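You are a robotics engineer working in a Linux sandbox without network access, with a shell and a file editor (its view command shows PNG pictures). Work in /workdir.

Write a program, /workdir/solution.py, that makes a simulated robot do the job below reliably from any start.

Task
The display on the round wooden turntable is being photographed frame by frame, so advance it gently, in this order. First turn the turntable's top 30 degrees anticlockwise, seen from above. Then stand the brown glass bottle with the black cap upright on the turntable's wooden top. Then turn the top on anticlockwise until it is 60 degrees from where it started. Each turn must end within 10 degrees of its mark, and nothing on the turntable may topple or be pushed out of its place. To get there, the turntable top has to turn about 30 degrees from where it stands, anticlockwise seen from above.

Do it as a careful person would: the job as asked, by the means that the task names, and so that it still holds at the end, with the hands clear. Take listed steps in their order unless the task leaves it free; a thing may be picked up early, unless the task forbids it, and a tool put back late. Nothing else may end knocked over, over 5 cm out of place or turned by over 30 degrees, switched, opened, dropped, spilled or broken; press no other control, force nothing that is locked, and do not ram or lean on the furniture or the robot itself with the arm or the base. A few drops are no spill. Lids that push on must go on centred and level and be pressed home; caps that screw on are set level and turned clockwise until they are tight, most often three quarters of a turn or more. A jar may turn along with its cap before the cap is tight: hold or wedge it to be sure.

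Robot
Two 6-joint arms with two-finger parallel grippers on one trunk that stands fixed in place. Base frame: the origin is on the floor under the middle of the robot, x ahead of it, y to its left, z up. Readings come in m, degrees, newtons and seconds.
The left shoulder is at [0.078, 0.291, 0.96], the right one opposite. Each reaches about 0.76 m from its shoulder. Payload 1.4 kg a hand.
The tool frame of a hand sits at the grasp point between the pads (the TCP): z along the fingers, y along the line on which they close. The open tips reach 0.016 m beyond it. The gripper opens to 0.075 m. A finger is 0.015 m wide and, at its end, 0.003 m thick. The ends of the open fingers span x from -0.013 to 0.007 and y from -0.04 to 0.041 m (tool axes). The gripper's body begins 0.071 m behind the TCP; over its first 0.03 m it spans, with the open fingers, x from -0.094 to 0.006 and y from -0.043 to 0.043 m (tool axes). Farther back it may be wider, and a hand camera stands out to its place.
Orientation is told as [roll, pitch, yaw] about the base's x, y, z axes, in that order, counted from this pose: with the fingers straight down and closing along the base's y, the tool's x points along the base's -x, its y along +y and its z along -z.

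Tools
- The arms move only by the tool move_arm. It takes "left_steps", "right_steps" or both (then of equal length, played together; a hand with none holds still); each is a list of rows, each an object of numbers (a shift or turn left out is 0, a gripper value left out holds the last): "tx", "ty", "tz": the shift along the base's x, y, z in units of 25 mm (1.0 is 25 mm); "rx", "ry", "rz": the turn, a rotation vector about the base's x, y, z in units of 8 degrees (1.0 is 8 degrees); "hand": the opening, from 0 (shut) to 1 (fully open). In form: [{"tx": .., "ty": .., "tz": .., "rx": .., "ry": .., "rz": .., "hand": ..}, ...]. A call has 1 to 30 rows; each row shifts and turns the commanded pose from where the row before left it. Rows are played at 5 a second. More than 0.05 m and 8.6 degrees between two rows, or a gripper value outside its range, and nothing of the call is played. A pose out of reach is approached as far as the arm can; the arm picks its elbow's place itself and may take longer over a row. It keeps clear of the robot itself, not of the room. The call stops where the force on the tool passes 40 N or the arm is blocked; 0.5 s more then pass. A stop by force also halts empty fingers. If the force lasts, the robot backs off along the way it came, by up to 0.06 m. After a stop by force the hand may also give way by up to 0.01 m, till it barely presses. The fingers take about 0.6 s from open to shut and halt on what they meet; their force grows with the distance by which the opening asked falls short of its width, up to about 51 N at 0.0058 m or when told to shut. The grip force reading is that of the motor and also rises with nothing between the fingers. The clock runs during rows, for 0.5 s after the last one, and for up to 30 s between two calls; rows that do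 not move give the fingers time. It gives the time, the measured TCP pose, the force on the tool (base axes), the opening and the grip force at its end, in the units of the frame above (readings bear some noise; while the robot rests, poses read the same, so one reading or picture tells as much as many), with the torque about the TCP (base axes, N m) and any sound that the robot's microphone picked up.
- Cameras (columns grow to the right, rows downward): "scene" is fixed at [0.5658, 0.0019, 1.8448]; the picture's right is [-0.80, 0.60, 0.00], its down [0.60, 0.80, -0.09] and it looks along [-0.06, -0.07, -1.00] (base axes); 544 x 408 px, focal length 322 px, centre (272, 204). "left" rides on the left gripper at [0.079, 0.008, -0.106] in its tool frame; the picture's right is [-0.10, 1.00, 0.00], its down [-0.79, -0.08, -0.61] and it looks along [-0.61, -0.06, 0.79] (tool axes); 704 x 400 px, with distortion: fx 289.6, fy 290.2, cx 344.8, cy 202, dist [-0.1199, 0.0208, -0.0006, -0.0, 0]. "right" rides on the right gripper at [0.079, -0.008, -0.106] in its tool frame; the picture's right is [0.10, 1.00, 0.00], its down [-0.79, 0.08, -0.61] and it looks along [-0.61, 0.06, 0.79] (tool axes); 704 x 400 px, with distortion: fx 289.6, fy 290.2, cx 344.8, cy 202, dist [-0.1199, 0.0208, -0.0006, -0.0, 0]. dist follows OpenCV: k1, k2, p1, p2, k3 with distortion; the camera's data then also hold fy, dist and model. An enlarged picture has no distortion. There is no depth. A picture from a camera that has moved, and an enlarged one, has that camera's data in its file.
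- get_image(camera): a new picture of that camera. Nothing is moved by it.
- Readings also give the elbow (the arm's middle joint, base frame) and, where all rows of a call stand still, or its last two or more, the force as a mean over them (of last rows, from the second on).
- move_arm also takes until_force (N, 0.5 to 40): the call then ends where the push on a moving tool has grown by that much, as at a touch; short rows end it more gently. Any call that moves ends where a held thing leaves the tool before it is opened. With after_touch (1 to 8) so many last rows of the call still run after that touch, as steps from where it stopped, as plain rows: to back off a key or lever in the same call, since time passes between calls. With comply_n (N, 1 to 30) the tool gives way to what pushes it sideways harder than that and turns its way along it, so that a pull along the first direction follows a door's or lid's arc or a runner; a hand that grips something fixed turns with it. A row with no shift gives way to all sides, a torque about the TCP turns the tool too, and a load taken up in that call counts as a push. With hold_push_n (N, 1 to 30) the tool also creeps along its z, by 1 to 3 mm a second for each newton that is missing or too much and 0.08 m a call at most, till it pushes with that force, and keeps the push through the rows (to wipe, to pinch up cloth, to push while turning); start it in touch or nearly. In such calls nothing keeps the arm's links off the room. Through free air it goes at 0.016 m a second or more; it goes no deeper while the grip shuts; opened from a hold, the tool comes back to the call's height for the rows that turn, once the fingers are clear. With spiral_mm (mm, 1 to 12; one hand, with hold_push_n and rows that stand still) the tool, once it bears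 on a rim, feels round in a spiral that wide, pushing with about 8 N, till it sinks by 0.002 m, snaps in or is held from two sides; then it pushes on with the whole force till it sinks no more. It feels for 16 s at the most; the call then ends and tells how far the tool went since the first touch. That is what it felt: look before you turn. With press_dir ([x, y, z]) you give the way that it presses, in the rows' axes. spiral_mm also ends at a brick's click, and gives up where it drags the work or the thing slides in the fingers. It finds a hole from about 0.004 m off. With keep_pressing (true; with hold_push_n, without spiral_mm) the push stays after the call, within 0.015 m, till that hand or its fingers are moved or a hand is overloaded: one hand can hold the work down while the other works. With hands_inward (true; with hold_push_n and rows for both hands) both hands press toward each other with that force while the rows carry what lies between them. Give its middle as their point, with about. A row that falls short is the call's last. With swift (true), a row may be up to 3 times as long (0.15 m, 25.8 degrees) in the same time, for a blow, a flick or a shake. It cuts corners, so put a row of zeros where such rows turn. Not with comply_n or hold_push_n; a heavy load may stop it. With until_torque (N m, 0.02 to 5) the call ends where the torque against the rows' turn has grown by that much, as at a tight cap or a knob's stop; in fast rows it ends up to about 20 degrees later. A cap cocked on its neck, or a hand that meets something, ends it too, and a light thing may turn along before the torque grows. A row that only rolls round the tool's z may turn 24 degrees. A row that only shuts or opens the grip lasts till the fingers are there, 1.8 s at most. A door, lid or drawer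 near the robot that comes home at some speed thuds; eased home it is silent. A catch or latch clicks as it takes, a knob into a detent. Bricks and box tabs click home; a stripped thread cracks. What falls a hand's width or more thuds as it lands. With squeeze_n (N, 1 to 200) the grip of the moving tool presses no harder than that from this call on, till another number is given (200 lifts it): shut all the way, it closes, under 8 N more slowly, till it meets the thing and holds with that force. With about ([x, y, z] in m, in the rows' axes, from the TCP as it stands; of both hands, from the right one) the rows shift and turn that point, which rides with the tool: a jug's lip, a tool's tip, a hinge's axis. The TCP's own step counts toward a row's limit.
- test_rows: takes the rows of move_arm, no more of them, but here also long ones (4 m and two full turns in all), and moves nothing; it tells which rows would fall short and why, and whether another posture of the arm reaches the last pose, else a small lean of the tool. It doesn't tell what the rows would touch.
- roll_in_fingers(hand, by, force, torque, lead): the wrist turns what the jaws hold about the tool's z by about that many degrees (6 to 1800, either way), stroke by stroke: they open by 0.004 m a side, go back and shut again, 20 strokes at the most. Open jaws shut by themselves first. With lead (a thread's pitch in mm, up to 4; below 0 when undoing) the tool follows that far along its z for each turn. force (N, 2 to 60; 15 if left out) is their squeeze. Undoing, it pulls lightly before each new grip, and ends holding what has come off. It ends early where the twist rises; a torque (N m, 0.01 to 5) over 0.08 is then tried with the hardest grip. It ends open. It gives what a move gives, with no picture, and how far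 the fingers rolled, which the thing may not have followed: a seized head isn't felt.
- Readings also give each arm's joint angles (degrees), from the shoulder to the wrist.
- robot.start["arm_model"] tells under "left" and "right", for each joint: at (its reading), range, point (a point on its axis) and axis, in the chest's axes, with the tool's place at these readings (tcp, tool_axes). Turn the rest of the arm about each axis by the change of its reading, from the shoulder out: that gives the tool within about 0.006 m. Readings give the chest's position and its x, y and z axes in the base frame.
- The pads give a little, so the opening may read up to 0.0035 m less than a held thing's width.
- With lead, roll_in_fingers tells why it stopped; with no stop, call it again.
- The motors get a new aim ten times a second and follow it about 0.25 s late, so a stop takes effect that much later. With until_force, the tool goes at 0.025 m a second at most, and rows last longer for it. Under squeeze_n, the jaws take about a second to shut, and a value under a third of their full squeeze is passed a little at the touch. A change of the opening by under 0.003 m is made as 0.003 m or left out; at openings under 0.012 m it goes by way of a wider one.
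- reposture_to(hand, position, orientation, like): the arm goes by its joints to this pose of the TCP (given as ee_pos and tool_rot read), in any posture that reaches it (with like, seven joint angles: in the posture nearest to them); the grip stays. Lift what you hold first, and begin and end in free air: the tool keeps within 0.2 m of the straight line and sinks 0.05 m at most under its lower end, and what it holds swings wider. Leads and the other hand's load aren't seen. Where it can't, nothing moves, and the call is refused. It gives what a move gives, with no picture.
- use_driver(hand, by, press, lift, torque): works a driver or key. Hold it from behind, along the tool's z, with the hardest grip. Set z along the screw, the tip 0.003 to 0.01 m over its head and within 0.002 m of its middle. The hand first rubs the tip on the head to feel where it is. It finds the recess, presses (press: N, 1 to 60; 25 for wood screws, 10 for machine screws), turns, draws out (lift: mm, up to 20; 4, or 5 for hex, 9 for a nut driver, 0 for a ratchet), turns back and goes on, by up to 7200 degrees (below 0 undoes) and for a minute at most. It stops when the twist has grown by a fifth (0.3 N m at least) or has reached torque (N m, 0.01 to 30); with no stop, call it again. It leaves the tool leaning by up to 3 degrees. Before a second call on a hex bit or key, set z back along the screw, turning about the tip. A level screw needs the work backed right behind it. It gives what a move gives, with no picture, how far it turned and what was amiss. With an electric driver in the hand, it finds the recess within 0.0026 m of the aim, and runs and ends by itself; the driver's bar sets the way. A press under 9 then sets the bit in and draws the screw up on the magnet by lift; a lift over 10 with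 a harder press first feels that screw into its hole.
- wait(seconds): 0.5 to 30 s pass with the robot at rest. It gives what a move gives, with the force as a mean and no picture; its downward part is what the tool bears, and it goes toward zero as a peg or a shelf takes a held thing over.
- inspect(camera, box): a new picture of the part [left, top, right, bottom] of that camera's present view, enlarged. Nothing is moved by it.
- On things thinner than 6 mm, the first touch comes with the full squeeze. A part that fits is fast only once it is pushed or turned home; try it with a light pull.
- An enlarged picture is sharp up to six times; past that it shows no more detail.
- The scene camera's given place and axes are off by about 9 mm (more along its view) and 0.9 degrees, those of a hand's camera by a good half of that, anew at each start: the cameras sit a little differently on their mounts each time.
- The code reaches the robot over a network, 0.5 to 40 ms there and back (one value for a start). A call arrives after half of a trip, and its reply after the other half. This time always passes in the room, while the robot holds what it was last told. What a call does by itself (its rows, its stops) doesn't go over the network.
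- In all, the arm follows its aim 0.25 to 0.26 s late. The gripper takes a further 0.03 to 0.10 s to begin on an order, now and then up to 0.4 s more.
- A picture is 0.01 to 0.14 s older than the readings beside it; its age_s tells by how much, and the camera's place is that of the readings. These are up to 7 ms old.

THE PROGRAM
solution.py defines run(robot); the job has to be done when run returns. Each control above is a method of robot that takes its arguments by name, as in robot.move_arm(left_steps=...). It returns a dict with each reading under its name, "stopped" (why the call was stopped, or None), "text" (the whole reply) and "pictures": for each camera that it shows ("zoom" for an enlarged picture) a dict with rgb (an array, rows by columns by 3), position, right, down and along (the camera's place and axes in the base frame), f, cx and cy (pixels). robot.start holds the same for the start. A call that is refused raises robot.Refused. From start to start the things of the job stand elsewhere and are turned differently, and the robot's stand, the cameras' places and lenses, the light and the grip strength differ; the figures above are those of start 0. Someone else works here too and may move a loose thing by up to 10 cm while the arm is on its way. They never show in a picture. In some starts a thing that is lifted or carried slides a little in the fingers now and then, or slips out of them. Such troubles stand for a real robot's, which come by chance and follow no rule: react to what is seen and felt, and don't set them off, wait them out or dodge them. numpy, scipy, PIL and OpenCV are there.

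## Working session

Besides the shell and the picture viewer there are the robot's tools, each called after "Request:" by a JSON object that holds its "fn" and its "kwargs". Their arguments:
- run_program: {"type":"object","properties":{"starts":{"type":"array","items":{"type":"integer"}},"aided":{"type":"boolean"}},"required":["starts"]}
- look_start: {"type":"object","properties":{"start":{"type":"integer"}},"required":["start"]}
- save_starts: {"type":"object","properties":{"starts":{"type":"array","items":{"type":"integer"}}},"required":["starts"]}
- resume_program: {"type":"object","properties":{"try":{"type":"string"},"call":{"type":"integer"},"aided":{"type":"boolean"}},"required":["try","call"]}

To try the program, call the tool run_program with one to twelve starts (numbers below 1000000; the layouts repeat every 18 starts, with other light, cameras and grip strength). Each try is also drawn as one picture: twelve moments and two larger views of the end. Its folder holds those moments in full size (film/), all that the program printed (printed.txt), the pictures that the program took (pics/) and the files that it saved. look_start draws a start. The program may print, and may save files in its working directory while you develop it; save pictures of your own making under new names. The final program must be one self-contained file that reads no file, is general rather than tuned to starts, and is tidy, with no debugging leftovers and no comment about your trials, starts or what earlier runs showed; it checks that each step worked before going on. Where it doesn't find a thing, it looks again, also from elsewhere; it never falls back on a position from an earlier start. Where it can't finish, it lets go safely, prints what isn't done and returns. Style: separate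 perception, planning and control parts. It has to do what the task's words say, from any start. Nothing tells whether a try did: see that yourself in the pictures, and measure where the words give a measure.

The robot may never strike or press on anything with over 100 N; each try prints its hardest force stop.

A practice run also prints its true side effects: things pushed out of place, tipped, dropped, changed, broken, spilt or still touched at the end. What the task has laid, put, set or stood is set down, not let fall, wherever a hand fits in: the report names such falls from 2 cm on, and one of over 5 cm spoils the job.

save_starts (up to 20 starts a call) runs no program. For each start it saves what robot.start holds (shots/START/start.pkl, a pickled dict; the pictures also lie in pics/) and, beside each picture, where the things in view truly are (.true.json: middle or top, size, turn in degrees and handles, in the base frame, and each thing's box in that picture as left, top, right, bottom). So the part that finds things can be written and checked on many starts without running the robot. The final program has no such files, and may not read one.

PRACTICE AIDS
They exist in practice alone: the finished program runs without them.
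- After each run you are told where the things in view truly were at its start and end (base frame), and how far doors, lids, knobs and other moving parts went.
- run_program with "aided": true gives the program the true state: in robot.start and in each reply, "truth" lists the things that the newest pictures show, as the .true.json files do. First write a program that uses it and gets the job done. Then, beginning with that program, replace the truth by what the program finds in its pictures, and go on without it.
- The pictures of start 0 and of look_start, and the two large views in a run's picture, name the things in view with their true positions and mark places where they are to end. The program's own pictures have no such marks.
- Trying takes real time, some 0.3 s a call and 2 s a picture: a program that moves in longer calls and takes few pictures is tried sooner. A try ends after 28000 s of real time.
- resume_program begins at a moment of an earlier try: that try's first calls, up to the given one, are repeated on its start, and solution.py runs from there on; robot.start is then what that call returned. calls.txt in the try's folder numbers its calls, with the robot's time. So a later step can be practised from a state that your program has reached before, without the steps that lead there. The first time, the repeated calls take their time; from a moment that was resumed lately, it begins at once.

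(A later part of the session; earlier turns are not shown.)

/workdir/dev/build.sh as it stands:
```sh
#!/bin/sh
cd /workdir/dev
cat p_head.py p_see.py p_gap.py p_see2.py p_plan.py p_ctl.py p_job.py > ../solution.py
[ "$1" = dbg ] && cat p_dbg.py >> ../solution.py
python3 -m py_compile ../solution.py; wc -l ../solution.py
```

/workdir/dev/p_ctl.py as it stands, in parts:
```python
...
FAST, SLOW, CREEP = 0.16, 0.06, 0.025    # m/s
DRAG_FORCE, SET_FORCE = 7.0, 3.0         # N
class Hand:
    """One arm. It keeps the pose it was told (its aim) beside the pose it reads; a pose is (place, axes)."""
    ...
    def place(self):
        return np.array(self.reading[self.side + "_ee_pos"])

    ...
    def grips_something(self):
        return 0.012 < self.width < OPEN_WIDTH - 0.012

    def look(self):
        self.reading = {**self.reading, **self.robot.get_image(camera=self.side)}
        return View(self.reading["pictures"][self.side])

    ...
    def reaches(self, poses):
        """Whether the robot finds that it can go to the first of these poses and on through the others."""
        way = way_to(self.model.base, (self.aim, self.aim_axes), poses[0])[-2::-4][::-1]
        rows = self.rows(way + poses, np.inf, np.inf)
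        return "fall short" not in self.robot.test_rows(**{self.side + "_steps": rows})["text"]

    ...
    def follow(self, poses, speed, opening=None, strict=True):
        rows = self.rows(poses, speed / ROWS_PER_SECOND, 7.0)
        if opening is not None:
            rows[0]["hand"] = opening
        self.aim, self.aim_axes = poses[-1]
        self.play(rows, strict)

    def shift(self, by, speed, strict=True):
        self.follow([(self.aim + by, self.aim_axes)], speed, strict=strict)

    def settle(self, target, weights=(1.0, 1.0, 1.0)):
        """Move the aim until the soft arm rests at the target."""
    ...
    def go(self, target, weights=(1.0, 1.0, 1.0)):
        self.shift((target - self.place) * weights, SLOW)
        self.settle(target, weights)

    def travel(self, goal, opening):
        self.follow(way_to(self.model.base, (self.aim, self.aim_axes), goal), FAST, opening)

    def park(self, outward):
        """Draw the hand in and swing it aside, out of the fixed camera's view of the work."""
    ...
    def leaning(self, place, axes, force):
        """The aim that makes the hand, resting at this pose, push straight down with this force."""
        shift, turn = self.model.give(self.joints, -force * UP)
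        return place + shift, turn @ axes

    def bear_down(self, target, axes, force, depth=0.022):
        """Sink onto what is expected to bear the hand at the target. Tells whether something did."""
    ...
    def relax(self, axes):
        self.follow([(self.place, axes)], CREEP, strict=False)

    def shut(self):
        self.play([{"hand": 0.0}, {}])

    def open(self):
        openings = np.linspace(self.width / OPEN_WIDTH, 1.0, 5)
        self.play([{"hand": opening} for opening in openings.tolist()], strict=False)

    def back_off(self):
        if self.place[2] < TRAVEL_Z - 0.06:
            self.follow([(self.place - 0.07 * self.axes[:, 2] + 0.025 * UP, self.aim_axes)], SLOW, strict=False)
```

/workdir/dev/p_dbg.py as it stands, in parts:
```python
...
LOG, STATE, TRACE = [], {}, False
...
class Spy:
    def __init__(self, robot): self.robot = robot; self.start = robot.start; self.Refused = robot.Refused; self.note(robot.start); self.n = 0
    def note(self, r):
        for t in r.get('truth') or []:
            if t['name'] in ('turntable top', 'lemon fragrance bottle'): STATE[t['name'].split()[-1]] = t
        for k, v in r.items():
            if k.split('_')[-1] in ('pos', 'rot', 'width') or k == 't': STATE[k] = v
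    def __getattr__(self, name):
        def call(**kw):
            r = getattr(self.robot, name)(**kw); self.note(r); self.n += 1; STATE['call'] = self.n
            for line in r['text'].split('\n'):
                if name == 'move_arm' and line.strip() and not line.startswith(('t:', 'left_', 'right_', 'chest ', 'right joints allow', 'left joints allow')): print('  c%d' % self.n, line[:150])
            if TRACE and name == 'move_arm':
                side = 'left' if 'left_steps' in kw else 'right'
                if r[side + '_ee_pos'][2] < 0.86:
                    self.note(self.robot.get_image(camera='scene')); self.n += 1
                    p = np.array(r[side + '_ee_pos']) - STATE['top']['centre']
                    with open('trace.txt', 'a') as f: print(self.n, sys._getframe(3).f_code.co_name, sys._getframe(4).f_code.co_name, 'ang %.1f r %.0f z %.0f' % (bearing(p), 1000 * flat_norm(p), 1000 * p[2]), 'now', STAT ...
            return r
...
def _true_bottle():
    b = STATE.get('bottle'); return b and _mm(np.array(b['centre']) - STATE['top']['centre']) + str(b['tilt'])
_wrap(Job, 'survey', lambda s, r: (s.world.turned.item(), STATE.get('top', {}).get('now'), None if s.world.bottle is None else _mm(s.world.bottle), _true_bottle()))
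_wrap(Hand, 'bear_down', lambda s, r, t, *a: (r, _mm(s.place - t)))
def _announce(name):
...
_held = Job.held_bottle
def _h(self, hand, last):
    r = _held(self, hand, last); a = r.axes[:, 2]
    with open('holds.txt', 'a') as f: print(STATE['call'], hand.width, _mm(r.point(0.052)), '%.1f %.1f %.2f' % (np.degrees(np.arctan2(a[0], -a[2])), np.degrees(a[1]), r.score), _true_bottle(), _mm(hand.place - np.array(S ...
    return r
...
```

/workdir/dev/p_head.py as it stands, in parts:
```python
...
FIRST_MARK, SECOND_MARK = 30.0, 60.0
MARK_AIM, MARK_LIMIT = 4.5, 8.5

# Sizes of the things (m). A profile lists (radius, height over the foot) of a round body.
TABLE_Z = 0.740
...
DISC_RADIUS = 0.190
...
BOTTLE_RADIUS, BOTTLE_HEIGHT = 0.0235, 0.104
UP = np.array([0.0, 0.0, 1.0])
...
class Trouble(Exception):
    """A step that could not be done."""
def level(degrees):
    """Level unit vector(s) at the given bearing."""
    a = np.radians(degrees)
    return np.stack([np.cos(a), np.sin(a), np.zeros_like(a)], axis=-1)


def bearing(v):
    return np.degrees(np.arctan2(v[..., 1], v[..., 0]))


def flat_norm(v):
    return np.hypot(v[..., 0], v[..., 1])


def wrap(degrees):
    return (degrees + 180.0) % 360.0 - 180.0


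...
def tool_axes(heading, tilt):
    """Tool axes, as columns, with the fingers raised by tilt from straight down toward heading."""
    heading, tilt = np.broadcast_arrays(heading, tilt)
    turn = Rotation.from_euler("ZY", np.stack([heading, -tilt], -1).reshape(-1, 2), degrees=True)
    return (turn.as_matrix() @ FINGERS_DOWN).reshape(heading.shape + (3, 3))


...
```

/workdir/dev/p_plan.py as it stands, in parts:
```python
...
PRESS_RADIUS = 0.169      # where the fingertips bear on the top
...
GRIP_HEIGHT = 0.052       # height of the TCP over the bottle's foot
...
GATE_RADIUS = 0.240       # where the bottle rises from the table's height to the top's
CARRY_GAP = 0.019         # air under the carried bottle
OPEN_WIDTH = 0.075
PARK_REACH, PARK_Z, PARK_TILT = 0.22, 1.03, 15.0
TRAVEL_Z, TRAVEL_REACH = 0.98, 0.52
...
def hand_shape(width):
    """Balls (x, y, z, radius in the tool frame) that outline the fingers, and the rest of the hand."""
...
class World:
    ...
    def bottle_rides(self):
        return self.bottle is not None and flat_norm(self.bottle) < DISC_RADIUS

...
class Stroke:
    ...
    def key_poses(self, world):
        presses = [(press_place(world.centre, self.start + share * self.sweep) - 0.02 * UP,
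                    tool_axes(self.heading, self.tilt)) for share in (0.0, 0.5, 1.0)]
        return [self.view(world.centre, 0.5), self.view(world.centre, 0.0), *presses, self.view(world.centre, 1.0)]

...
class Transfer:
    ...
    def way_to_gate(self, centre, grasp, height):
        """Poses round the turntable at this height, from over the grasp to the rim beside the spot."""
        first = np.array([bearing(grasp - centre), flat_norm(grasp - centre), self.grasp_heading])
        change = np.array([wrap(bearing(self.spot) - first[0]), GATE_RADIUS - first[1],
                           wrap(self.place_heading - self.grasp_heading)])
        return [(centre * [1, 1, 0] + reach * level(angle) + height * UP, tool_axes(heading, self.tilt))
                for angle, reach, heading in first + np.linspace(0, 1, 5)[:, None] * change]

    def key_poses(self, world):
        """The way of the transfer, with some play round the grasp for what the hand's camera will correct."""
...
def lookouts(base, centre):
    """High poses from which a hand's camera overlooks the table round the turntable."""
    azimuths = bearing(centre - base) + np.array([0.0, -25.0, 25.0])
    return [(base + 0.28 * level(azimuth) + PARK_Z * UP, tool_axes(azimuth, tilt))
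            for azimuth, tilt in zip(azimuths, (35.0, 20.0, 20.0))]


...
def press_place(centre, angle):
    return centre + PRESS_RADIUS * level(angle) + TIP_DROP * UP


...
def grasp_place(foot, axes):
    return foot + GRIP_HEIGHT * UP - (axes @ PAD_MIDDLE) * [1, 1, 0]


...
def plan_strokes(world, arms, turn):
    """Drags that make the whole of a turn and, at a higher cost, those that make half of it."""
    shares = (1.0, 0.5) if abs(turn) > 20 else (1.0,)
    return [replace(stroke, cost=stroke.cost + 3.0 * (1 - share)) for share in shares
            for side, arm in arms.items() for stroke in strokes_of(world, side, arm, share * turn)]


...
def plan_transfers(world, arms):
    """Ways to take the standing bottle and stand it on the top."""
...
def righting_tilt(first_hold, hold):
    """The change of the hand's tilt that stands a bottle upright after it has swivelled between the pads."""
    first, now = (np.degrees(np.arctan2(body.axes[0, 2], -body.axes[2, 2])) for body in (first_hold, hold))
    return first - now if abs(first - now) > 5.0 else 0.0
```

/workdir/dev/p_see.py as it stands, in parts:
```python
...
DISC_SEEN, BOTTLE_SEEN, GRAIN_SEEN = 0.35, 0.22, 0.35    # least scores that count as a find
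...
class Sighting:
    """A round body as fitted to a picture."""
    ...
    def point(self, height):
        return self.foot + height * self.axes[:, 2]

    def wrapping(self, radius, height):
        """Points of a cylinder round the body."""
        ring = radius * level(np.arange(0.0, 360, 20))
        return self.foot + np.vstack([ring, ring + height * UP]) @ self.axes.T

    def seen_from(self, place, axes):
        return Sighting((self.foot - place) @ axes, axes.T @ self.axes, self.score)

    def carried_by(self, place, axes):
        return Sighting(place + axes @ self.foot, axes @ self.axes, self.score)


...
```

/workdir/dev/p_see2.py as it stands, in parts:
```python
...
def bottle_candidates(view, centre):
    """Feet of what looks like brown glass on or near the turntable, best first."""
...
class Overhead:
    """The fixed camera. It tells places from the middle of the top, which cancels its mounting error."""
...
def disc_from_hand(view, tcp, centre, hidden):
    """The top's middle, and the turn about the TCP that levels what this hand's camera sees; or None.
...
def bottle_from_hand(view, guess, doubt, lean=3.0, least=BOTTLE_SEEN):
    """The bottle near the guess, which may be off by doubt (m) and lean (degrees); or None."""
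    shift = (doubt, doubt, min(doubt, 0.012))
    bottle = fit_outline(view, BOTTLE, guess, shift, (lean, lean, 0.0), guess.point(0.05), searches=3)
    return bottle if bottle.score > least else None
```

```bash
cd /workdir; cat > dev/p_job.py <<'F'


class Job:
    """The steps of the job. Each one is checked from above, and tried again where it hasn't worked."""

    def __init__(self, robot):
        self.hands = {side: Hand(robot, side) for side in ("left", "right")}
        self.arms = {side: hand.model for side, hand in self.hands.items()}
        self.overhead = Overhead(robot)
        self.world = None
        self.failures = []

    def work(self):
        self.survey()
        for _ in range(MOST_ATTEMPTS):
            if self.world.bottle is None:
                raise Trouble("the bottle can't be found standing")
            if self.turn_left():
                self.turn(self.turn_left())
            elif not self.world.bottle_rides():
                self.attempt(self.transfer, plan_transfers(self.world, self.arms))
        if self.steps_left():
            raise Trouble("too many attempts came to nothing")

    def turn_left(self):
        """Degrees to the mark that is due, or zero once the top is near enough to it."""
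        turn = (SECOND_MARK if self.world.bottle_rides() else FIRST_MARK) - self.world.turned
        return turn if abs(turn) > min(MARK_AIM + len(self.failures), MARK_LIMIT) else 0.0

    def steps_left(self):
        steps = [f"turning the top to {FIRST_MARK:.0f} degrees", "standing the bottle on the top",
                 f"turning the top to {SECOND_MARK:.0f} degrees"]
        return steps[2 * self.world.bottle_rides() + (not self.turn_left()):] if self.world else steps

    def survey(self):
        """Take stock with the hands out of the way; where something is missing, look again from elsewhere."""
        world = None
        for outward in (PARK_BEARING, 85.0, 25.0):
            for hand in self.hands.values():
                hand.park(outward)
            world = self.overhead.survey() or world
            if world and world.bottle is not None:
                break
        if world is None:
            raise Trouble("the turntable's top can't be made out")
        self.world = world
        if world.bottle is None:
            world.bottle = self.search_bottle()

    def search_bottle(self):
        for hand in self.hands.values():
            hand.park(PARK_BEARING)
        for hand in self.hands.values():
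            for pose in lookouts(hand.model.base, self.world.centre):
                hand.travel(pose, opening=0.0)
                foot = bottle_from_afar(hand.look(), hand.place, self.world.centre, [hand.fingers()])
                if foot is not None:
                    break
            hand.park(PARK_BEARING)
            if foot is not None:
                return foot
        return None

    def attempt(self, step, plans):
        """Carry out the best plan within reach, clear away whatever came of it, and take stock. Gives the plan."""
        plans = sorted(plans, key=lambda plan: plan.cost + 1.5 * sum(map(plan.resembles, self.failures)))
        plan = next((plan for plan in plans[:60] if self.hands[plan.side].reaches(plan.key_poses(self.world))), None)
        if plan is None:
            raise Trouble("there is no free way within reach")
        try:
            step(self.hands[plan.side], plan)
        except Trouble as trouble:
            print("This step is begun anew:", trouble)
            self.failures.append(plan)
            self.let_go(self.hands[plan.side])
        self.survey()
        return plan

    def let_go(self, hand):
        """Set down whatever the fingers still have hold of, and draw back."""
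        for _ in range(3):
            with suppress(Trouble):
                if hand.grips_something():
                    self.set_down_here(hand)
                hand.back_off()
                return

    def set_down_here(self, hand):
        axes, out = hand.aim_axes, hand.place - self.world.centre
        if abs(flat_norm(out) - DISC_RADIUS - 0.005) < 0.027:
            hand.shift((GATE_RADIUS - flat_norm(out)) * level(bearing(out)), SLOW, strict=False)
        hand.bear_down(hand.place, axes, SET_FORCE, depth=hand.place[2] - TABLE_Z - 0.025)
        hand.relax(axes)
        hand.open()

    def locate_disc(self, hand, view, hold=None):
        """The top's middle and the levelling by the hand's camera; if need be, from a little higher up."""
        for last in (False, True):
            hidden = [hand.fingers()]
            if hold is not None:
                hidden.append(hold.carried_by(hand.place, hand.axes).wrapping(BOTTLE_RADIUS, BOTTLE_HEIGHT))
            found = disc_from_hand(view, hand.place, self.world.centre, hidden)
            if found is not None:
                return found
            if not last:
                hand.shift(0.025 * UP, SLOW)
                view = hand.look()
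        raise Trouble("the hand's camera doesn't find the top")

    def turn(self, degrees):
        before = self.world.turned
        stroke = self.attempt(self.drag, plan_strokes(self.world, self.arms, degrees))
        if (self.world.turned - before) / stroke.sweep < 0.5 and stroke not in self.failures:
            self.failures.append(stroke)

    def drag(self, hand, stroke):
        """Bear on the top's free edge with the shut fingertips and lead it round."""
        hand.travel(stroke.view(self.world.centre, 0.5), opening=0.0)
        centre, _ = self.locate_disc(hand, hand.look())
        axes, first = hand.aim_axes, press_place(centre, stroke.start)
        hand.follow([stroke.view(centre, 0.0), (first + 0.03 * UP, axes)], SLOW)
        hand.settle(first, weights=(1, 1, 0))
        slipped = sum(isinstance(plan, Stroke) for plan in self.failures)
        if not hand.bear_down(first, axes, DRAG_FORCE + 1.5 * min(slipped, 3)):
            raise Trouble("the fingertips didn't meet the top")
        start = bearing(hand.place - centre)
        shares = 0.5 - 0.5 * np.cos(np.linspace(0, np.pi, 21)[1:])
        hand.follow([(hand.aim + PRESS_RADIUS * (level(start + share * stroke.sweep) - level(start)), hand.aim_axes)
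                     for share in shares], FAST, strict=False)
        for _ in range(2):
            short = stroke.sweep - wrap(bearing(hand.place - centre) - start)
            if 1.0 < abs(short) < 12.0:
                hand.shift(np.radians(short) * PRESS_RADIUS * level(start + stroke.sweep + 90), CREEP, strict=False)
        hand.relax(axes)
        hand.follow([hand.leaning(hand.place, axes, -4.0)], CREEP)
        hand.follow([stroke.view(centre, 1.0)], SLOW)

    def transfer(self, hand, plan):
        """Take the bottle, carry it low over the table to the rim beside its spot, and stand it there."""
        hold = self.take_bottle(hand, plan)
        hand.go(hand.place + CARRY_GAP * UP, weights=(0, 0, 1))
        hand.follow(plan.way_to_gate(self.world.centre, hand.aim, hand.aim[2]), SLOW)
        target = self.bring_over_spot(hand, plan, hold)
        axes = hand.aim_axes
        if not hand.bear_down(target, axes, SET_FORCE):
            raise Trouble("the bottle didn't meet the top")
        hand.relax(axes)
        hand.open()
        hand.back_off()

    def take_bottle(self, hand, plan):
        """Close in on the bottle by the hand's camera and grip it. Gives its pose in the tool frame."""
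        hand.travel(plan.key_poses(self.world)[0], opening=1.0)
        axes, bottle = hand.aim_axes, Sighting(self.world.centre + self.world.bottle)
        for doubt, least, back in ((0.02, 0.42, 0.06), (0.008, 0.38, 0.0), (0.006, BOTTLE_SEEN, 0.0)):
            bottle = bottle_from_hand(hand.look(), bottle, doubt, least=least)
            if bottle is None:
                raise Trouble("the bottle isn't where it was")
            hand.go(grasp_place(bottle.point(GRIP_HEIGHT) - GRIP_HEIGHT * UP, axes) - back * axes[:, 2])
        hand.shut()
        return self.held_bottle(hand, hand.look(), bottle.seen_from(hand.place, hand.axes))

    def held_bottle(self, hand, view, last_hold):
        """The bottle's present pose in the tool frame."""
        if abs(hand.width - 2 * BOTTLE_RADIUS) > 0.006:
            raise Trouble("the bottle's body isn't between the fingers")
        bottle = bottle_from_hand(view, last_hold.carried_by(hand.place, hand.axes), 0.008, lean=5.0)
        if bottle is None:
            raise Trouble("the bottle doesn't sit in the fingers as it did")
        return bottle.seen_from(hand.place, hand.axes)

    def bring_over_spot(self, hand, plan, first_hold):
        """Steer the held bottle over its spot by the hand's camera. Gives the TCP's place with it standing there."""
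        hold = first_hold
        for stop_short in (0.010, 0.0, 0.0, 0.0):
            view = hand.look()
            hold = self.held_bottle(hand, view, hold)
            centre, levelling = self.locate_disc(hand, view, hold)
            axes = tool_axes(plan.place_heading, plan.tilt + righting_tilt(first_hold, hold))
            righted = np.trace(axes.T @ hand.aim_axes) > 2.995
            if not righted:
                hand.follow([(hand.aim, axes)], SLOW)
            target = centre + plan.spot - levelling @ hand.axes @ hold.foot
            if righted and flat_norm(target - hand.place) < 0.005:
                break
            if hand.place[2] < target[2] + 0.5 * CARRY_GAP:
                hand.go(target + CARRY_GAP * UP, weights=(0, 0, 1))
            hand.go(target + stop_short * level(bearing(plan.spot)), weights=(1, 1, 0))
        return target

    def withdraw(self):
        for hand in self.hands.values():
            self.let_go(hand)
            with suppress(Trouble):
                hand.park(PARK_BEARING)


def run(robot):
    job = Job(robot)
    try:
        job.work()
        print(f"Done: the top stands at {job.world.turned:.1f} degrees with the bottle on it.")
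    except (Trouble, robot.Refused) as trouble:
        with suppress(robot.Refused):
            job.withdraw()
        print(f"Not done: {'; '.join(job.steps_left())} ({trouble}).")
F
python3 - <<'F'
def sub(path,a,b):
    s=open(path).read(); assert s.count(a)==1,(path,a); open(path,'w').write(s.replace(a,b))
sub('dev/p_head.py','MARK_AIM, MARK_LIMIT = 4.5, 8.5\n','MARK_AIM, MARK_LIMIT = 4.5, 8.5\nMOST_ATTEMPTS = 18\n')
sub('dev/p_plan.py','PARK_REACH, PARK_Z, PARK_TILT = 0.22, 1.03, 15.0','PARK_REACH, PARK_Z, PARK_TILT, PARK_BEARING = 0.22, 1.03, 15.0, 60.0')
sub('dev/p_ctl.py','''    def look(self):''','''    def fingers(self):
        return self.place + hand_shape(self.width)[0][:, :3] @ self.axes.T

    def look(self):''')
open('dev/p_see2.py','a').write('''

def bottle_from_afar(view, tcp, centre, hidden):
    """The foot of the bottle, told from the top's middle, wherever it stands in a hand's view; or None."""
    centre, levelling = disc_from_hand(view, tcp, centre, hidden) or (centre, np.eye(3))
    view = copy(view)
    view.position, view.axes = tcp + levelling @ (view.position - tcp), levelling @ view.axes
    found = [bottle_from_hand(view, Sighting(foot), 0.025, least=0.45) for foot in bottle_candidates(view, centre)]
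    found = [bottle for bottle in found if bottle is not None]
    return max(found, key=lambda bottle: bottle.score).foot - centre if found else None
''')
s=open('dev/p_dbg.py').read()
s=s.replace("line.startswith(('t:', ","line.startswith(('stops so far', 't:', ")
s=s.replace("def _h(self, hand, last):\n    r = _held(self, hand, last)","def _h(self, hand, view, last):\n    r = _held(self, hand, view, last)")
s=s.replace("            if TRACE and","""            if name == 'move_arm':
                side = 'left' if 'left_steps' in kw else 'right'
                STATE['elbow'] = min(STATE.get('elbow', 999), r[side + '_joint angles'][3]); STATE['force'] = max(STATE.get('force', 0), np.linalg.norm(r[side + '_ft_force']))
            if TRACE and""")
s=s.replace("_true_bottle()))\n_wrap(Hand","_true_bottle(), 'e%.0f f%.0f' % (STATE.pop('elbow', 0), STATE.pop('force', 0))))\n_wrap(Hand")
s=s.replace("        for t in r.get('truth') or []:\n","""        for t in r.get('truth') or []:
            if t['name'] == 'lemon fragrance bottle' and 'bottle' in STATE and min(STATE['left_gripper_width'] % .074, .03) + min(STATE['right_gripper_width'] % .074, .03) < .03 and t['centre'][2] < .8 and np.linalg.norm(np.array(t['centre']) - STATE['bottle']['centre']) > .008: print('  c%d MOVED' % self.n, STATE['bottle']['centre'], t['centre'], STATE['left_ee_pos'], STATE['right_ee_pos'])
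""")
s=s.replace("self.note(robot.start); self.n = 0","self.n = 0; self.note(robot.start)")
open('dev/p_dbg.py','w').write(s)
F
dev/build.sh dbg
```

```text
1207 ../solution.py
```

Request:
{"fn": "run_program", "kwargs": {"starts": [9,12,13,5], "aided": true}}

```text
start 9: the program ran to its end; ended at 173 s after 91 calls; force stops 0; side effects: none; picture: runs/019_start9/film.png
truly, at the start (base frame, m): turntable top middle [0.762, -0.069, 0.767], turned to 155.0 degrees (shut 0.0, open 360.0); lemon fragrance bottle middle [0.421, 0.082, 0.79], turned 146.0 degrees; wooden turntable top [0.762, -0.069, 0.776], turned -25.0 degrees; fragrance bottle cap middle [0.421, 0.082, 0.836], turned 146.0 degrees; probe cover middle [0.509, 0.349, 0.942], turned 170.0 degrees; glass measuring jug middle [0.518, 0.263, 0.811], turned -14.0 degrees; number two thermometer middle [0.528, 0.287, 0.852], turned 170.0 degrees; number four scale tare button middle [0.439, -0.373, 0.761], slid to -0.0 (shut 0.0, open 0.001); number two cork trivet middle [0.546, 0.271, 0.745], turned -80.0 degrees; number two scale power button middle [0.428, 0.419, 0.761], slid to -0.0 (shut 0.0, open 0.001); dropper cap middle [0.664, -0.06, 0.855], turned -67.0 degrees; dye bottle middle [0.664, -0.06, 0.82], turned -67.0 degrees; number four scale power button middle [0.439, -0.438, 0.761], slid to -0.0 (shut 0.0, open 0.001); laminated work mat middle [0.542, 0.37, 0.74], turned -90.0 degrees; number four scale middle [0.507, -0.405, 0.75], turned -90.0 degrees; number two scale tare button middle [0.43, 0.484, 0.761], slid to -0.0 (shut 0.0, open 0.001)
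truly, at the end (base frame, m): turntable top middle [0.762, -0.069, 0.767], turned to 213.1 degrees (shut 0.0, open 360.0); lemon fragrance bottle middle [0.629, -0.143, 0.826], turned 151.0 degrees; probe cover middle [0.509, 0.349, 0.942], turned 170.0 degrees; number two scale tare button middle [0.43, 0.484, 0.761], slid to -0.0 (shut 0.0, open 0.001); checked cloth middle [0.269, -0.565, 0.682], its own corners [[0.352, -0.698, 0.587], [0.344, -0.422, 0.589], [0.249, -0.444, 0.552], [0.264, -0.696, 0.557]], 24% lying open; number two scale power button middle [0.428, 0.419, 0.761], slid to -0.0 (shut 0.0, open 0.001); number four scale power button middle [0.439, -0.438, 0.761], slid to -0.0 (shut 0.0, open 0.001); number four scale tare button middle [0.439, -0.373, 0.761], slid to -0.0 (shut 0.0, open 0.001); rose candle middle [0.435, 0.655, 0.786], turned -155.0 degrees; number two scale middle [0.497, 0.449, 0.75], turned -92.0 degrees; number four thermometer middle [0.545, -0.614, 0.851], turned -38.0 degrees; glass measuring jug middle [0.51, -0.611, 0.811], turned 54.0 degrees; number four scale middle [0.507, -0.405, 0.75], turned -90.0 degrees; laminated work mat middle [0.525, -0.493, 0.74], turned -91.0 degrees
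truly, parts that move: turntable top turns from 0 (shut) to 360 (open) degrees: 155 at the start, 154.7 to 213.1 on the way, 213.1 at the end; number four scale tare button slides from 0 (shut) to 1 (open) mm: -0 at the start, -0 to -0 on the way, -0 at the end; number two scale power button slides from 0 (shut) to 1 (open) mm: -0 at the start, -0 to -0 on the way, -0 at the end; number four scale power button slides from 0 (shut) to 1 (open) mm: -0 at the start, -0 to -0 on the way, -0 at the end; number two scale tare button slides from 0 (shut) to 1 (open) mm: -0 at the start, -0 to -0 on the way, -0 at the end; spray trigger turns from 0 (shut) to 22 (open) degrees: -0 at the start, -0 to -0 on the way, -0 at the end
  c5 surv 0.0 155.0 [-339,153,-36] [-341,151,23]0 e104 f5
   right 200.0 30.0 2.8 35.0 1.3
  c13 bear True [6,4,6]
  c22 surv 27.5 182.7 [-338,152,-36] [-341,151,23]0 e51 f11
   right 45.0 32.6 9.0 174 7.7
  c50 bear True [-2,3,-3]
  c57 surv 27.5 182.4 [-150,6,0] [-153,4,59]0 e65 f9
   right 220.0 16.2 9.4 35.0 3.2
  c65 bear True [4,2,2]
  c74 surv 43.5 198.4 [-145,-36,0] [-148,-38,59]0 e40 f14
   right 165.0 16.5 15.1 35.0 4.7
  c83 bear True [3,3,2]
  c91 surv 58.0 213.1 [-131,-72,0] [-133,-74,59]0 e53 f12
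Done: the top stands at 58.0 degrees with the bottle on it.

start 12: the program ran to its end; ended at 143 s after 83 calls; force stops 0; side effects: none; picture: runs/019_start12/film.png
truly, at the start (base frame, m): turntable top middle [0.712, -0.069, 0.767], turned to 155.0 degrees (shut 0.0, open 360.0); lemon fragrance bottle middle [0.403, 0.08, 0.79], turned 154.0 degrees; fragrance bottle cap middle [0.403, 0.08, 0.836], turned 154.0 degrees; probe cover middle [0.459, 0.349, 0.942], turned 170.0 degrees; number four scale power button middle [0.39, -0.438, 0.761], slid to -0.0 (shut 0.0, open 0.001); number four scale tare button middle [0.39, -0.373, 0.761], slid to -0.0 (shut 0.0, open 0.001); candle wick middle [0.473, 0.26, 0.805], turned 112.0 degrees; glass measuring jug middle [0.468, 0.264, 0.811], turned -14.0 degrees; number two thermometer middle [0.478, 0.287, 0.852], turned 170.0 degrees; number four scale middle [0.458, -0.405, 0.75], turned -90.0 degrees; number four thermometer middle [0.496, -0.613, 0.851], turned -38.0 degrees; glass measuring jug middle [0.461, -0.611, 0.811], turned 54.0 degrees; laminated work mat middle [0.475, -0.493, 0.74], turned -91.0 degrees; checked cloth middle [0.219, -0.565, 0.682], its own corners [[0.302, -0.698, 0.587], [0.294, -0.422, 0.589], [0.199, -0.444, 0.552], [0.214, -0.696, 0.557]], 24% lying open; number two cork trivet middle [0.496, 0.271, 0.745], turned -80.0 degrees; probe cover middle [0.547, -0.653, 0.941], turned -38.0 degrees
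truly, at the end (base frame, m): turntable top middle [0.712, -0.069, 0.767], turned to 215.7 degrees (shut 0.0, open 360.0); lemon fragrance bottle middle [0.582, -0.143, 0.826], turned 159.0 degrees; probe cover middle [0.459, 0.349, 0.942], turned 170.0 degrees; number two scale tare button middle [0.379, 0.484, 0.761], slid to -0.0 (shut 0.0, open 0.001); number two scale power button middle [0.378, 0.419, 0.761], slid to -0.0 (shut 0.0, open 0.001); number four scale power button middle [0.39, -0.438, 0.761], slid to -0.0 (shut 0.0, open 0.001); number four scale tare button middle [0.39, -0.373, 0.761], slid to -0.0 (shut 0.0, open 0.001); checked cloth middle [0.219, -0.565, 0.682], its own corners [[0.302, -0.698, 0.587], [0.294, -0.422, 0.589], [0.199, -0.444, 0.552], [0.214, -0.696, 0.557]], 24% lying open; rose candle middle [0.385, 0.655, 0.786], turned -155.0 degrees; number four thermometer middle [0.496, -0.613, 0.851], turned -38.0 degrees; glass measuring jug middle [0.461, -0.611, 0.811], turned 54.0 degrees; number two scale middle [0.447, 0.45, 0.75], turned -91.0 degrees; number four scale middle [0.458, -0.405, 0.75], turned -90.0 degrees; laminated work mat middle [0.475, -0.493, 0.74], turned -91.0 degrees; probe cover middle [0.547, -0.653, 0.941], turned -38.0 degrees; tealight middle [0.45, 0.63, 0.751], turned -180.0 degrees
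truly, parts that move: turntable top turns from 0 (shut) to 360 (open) degrees: 155 at the start, 155 to 215.7 on the way, 215.7 at the end; number four scale power button slides from 0 (shut) to 1 (open) mm: -0 at the start, -0 to -0 on the way, -0 at the end; number four scale tare button slides from 0 (shut) to 1 (open) mm: -0 at the start, -0 to -0 on the way, -0 at the end; number two scale tare button slides from 0 (shut) to 1 (open) mm: -0 at the start, -0 to -0 on the way, -0 at the end; number two scale power button slides from 0 (shut) to 1 (open) mm: -0 at the start, -0 to -0 on the way, -0 at the end; spray trigger turns from 0 (shut) to 22 (open) degrees: -0 at the start, -0 to -0 on the way, -0 at the end
  c7 surv 0.0 155.0 [-305,152,-36] [-309,149,23]0 e105 f4
   right 205.0 30.0 12.4 35.0 0.8
  c15 bear True [4,1,1]
  c24 surv 31.0 186.2 [-304,152,-36] [-309,149,23]0 e68 f10
   right 38.0 33.1 10.1 177 7.2
  c58 bear True [1,1,-2]
  c65 surv 31.0 186.1 [-148,1,0] [-150,-1,59]0 e70 f13
   right 220.0 29.0 8.7 35.0 2.2
  c74 bear True [2,1,-1]
  c83 surv 60.5 215.7 [-129,-72,0] [-130,-74,59]0 e48 f10
Done: the top stands at 60.5 degrees with the bottle on it.

start 13: the program ran to its end; ended at 139 s after 79 calls; force stops 0; side effects: none; picture: runs/019_start13/film.png
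truly, at the start (base frame, m): turntable top middle [0.762, -0.019, 0.767], turned to 155.0 degrees (shut 0.0, open 360.0); lemon fragrance bottle middle [0.411, 0.034, 0.79], turned -157.0 degrees; wooden turntable top [0.762, -0.019, 0.776], turned -25.0 degrees; fragrance bottle cap middle [0.411, 0.034, 0.836], turned -157.0 degrees; candle wick middle [0.523, 0.31, 0.805], turned 112.0 degrees; glass measuring jug middle [0.518, 0.313, 0.811], turned -14.0 degrees; number two thermometer middle [0.528, 0.337, 0.852], turned 170.0 degrees; number four scale tare button middle [0.439, -0.323, 0.761], slid to -0.0 (shut 0.0, open 0.001); number two cork trivet middle [0.546, 0.321, 0.745], turned -80.0 degrees; number two scale power button middle [0.428, 0.469, 0.761], slid to -0.0 (shut 0.0, open 0.001); number four scale power button middle [0.439, -0.388, 0.761], slid to -0.0 (shut 0.0, open 0.001); number four scale middle [0.507, -0.355, 0.75], turned -90.0 degrees; laminated work mat middle [0.542, 0.42, 0.74], turned -90.0 degrees; dropper cap middle [0.664, -0.01, 0.855], turned -67.0 degrees; number two scale middle [0.497, 0.499, 0.75], turned -92.0 degrees; number two scale tare button middle [0.43, 0.534, 0.761], slid to -0.0 (shut 0.0, open 0.001)
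truly, at the end (base frame, m): turntable top middle [0.762, -0.019, 0.767], turned to 213.8 degrees (shut 0.0, open 360.0); lemon fragrance bottle middle [0.625, -0.084, 0.826], turned -143.0 degrees; checked cloth middle [0.269, -0.515, 0.682], its own corners [[0.352, -0.648, 0.587], [0.344, -0.372, 0.589], [0.249, -0.394, 0.552], [0.264, -0.646, 0.557]], 24% lying open; number two scale power button middle [0.428, 0.469, 0.761], slid to -0.0 (shut 0.0, open 0.001); number four scale power button middle [0.439, -0.388, 0.761], slid to -0.0 (shut 0.0, open 0.001); number four scale tare button middle [0.439, -0.323, 0.761], slid to -0.0 (shut 0.0, open 0.001); number four thermometer middle [0.545, -0.564, 0.851], turned -38.0 degrees; glass measuring jug middle [0.51, -0.561, 0.811], turned 54.0 degrees; candle wick middle [0.515, -0.552, 0.798], turned 123.0 degrees; number two scale middle [0.497, 0.499, 0.75], turned -92.0 degrees; number four scale middle [0.507, -0.355, 0.75], turned -90.0 degrees; probe cover middle [0.596, -0.603, 0.941], turned -38.0 degrees
truly, parts that move: turntable top turns from 0 (shut) to 360 (open) degrees: 155 at the start, 155 to 214.3 on the way, 213.8 at the end; number four scale tare button slides from 0 (shut) to 1 (open) mm: -0 at the start, -0 to -0 on the way, -0 at the end; number two scale power button slides from 0 (shut) to 1 (open) mm: -0 at the start, -0 to -0 on the way, -0 at the end; number four scale power button slides from 0 (shut) to 1 (open) mm: -0 at the start, -0 to -0 on the way, -0 at the end; number two scale tare button slides from 0 (shut) to 1 (open) mm: -0 at the start, -0 to -0 on the way, -0 at the end; spray trigger turns from 0 (shut) to 22 (open) degrees: -0 at the start, -0 to -0 on the way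, -0 at the end
  c7 surv 0.0 155.0 [-348,49,-36] [-351,53,23]0 e104 f4
   right 200.0 30.0 19.2 35.0 2.8
  c15 bear True [3,2,5]
  c23 surv 29.5 184.7 [-349,49,-36] [-351,53,23]0 e48 f12
   right 45.0 29.7 13.8 177 8.2
  c53 bear True [2,3,-1]
  c60 surv 29.5 184.7 [-150,8,0] [-151,10,59]0 e49 f13
   left 130.0 30.5 -21.2 35.0 4.9
  c69 bear True [3,1,1]
  c79 surv 59.0 213.8 [-134,-66,0] [-137,-65,59]0 e38 f18
Done: the top stands at 59.0 degrees with the bottle on it.

start 5: the program ran to its end; ended at 139 s after 77 calls; force stops 0; side effects: none; picture: runs/019_start5/film.png
truly, at the start (base frame, m): turntable top middle [0.762, -0.019, 0.767], turned to 155.0 degrees (shut 0.0, open 360.0); lemon fragrance bottle middle [0.467, -0.072, 0.79], turned 74.0 degrees; wooden turntable top [0.762, -0.019, 0.776], turned -25.0 degrees; fragrance bottle cap middle [0.467, -0.072, 0.836], turned 74.0 degrees; probe cover middle [0.509, 0.399, 0.942], turned 170.0 degrees; candle wick middle [0.523, 0.31, 0.805], turned 112.0 degrees; glass measuring jug middle [0.518, 0.313, 0.811], turned -14.0 degrees; number two thermometer middle [0.528, 0.337, 0.852], turned 170.0 degrees; number four scale tare button middle [0.439, -0.323, 0.761], slid to -0.0 (shut 0.0, open 0.001); number two cork trivet middle [0.546, 0.321, 0.745], turned -80.0 degrees; number two scale power button middle [0.428, 0.469, 0.761], slid to -0.0 (shut 0.0, open 0.001); number four scale power button middle [0.439, -0.388, 0.761], slid to -0.0 (shut 0.0, open 0.001); number four scale middle [0.507, -0.355, 0.75], turned -90.0 degrees; laminated work mat middle [0.542, 0.42, 0.74], turned -90.0 degrees; dropper cap middle [0.664, -0.01, 0.855], turned -67.0 degrees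; dropper cap middle [0.709, 0.084, 0.855], turned -130.0 degrees
truly, at the end (base frame, m): turntable top middle [0.762, -0.019, 0.767], turned to 218.3 degrees (shut 0.0, open 360.0); lemon fragrance bottle middle [0.629, -0.096, 0.826], turned 82.0 degrees; checked cloth middle [0.269, -0.515, 0.682], its own corners [[0.352, -0.648, 0.587], [0.344, -0.372, 0.589], [0.249, -0.394, 0.552], [0.264, -0.646, 0.557]], 24% lying open; number four scale power button middle [0.439, -0.388, 0.761], slid to -0.0 (shut 0.0, open 0.001); number four scale tare button middle [0.439, -0.323, 0.761], slid to -0.0 (shut 0.0, open 0.001); number four thermometer middle [0.545, -0.564, 0.851], turned -38.0 degrees; glass measuring jug middle [0.51, -0.561, 0.811], turned 54.0 degrees; candle wick middle [0.515, -0.552, 0.798], turned 123.0 degrees; number two scale middle [0.497, 0.499, 0.75], turned -92.0 degrees
truly, parts that move: turntable top turns from 0 (shut) to 360 (open) degrees: 155 at the start, 154.7 to 218.7 on the way, 218.3 at the end; number four scale tare button slides from 0 (shut) to 1 (open) mm: -0 at the start, -0 to -0 on the way, -0 at the end; number two scale power button slides from 0 (shut) to 1 (open) mm: -0 at the start, -0 to -0 on the way, -0 at the end; number four scale power button slides from 0 (shut) to 1 (open) mm: -0 at the start, -0 to -0 on the way, -0 at the end; number two scale tare button slides from 0 (shut) to 1 (open) mm: -0 at the start, -0 to -0 on the way, -0 at the end
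  c7 surv 0.0 155.0 [-293,-52,-36] [-295,-53,23]0 e105 f5
   left 145.0 30.0 -25.0 35.0 3.4
  c14 bear True [4,1,5]
  c24 surv 33.0 188.2 [-293,-52,-36] [-295,-53,23]0 e44 f16
   right 45.0 30.5 12.3 -177 6.5
  c54 bear True [0,4,-3]
  c61 surv 32.5 187.5 [-151,3,0] [-153,2,59]0 e45 f15
   left 140.0 27.5 -23.2 35.0 5.8
  c68 bear True [3,2,4]
  c77 surv 63.0 218.3 [-131,-76,0] [-133,-77,59]0 e44 f9
Done: the top stands at 63.0 degrees with the bottle on it.
```

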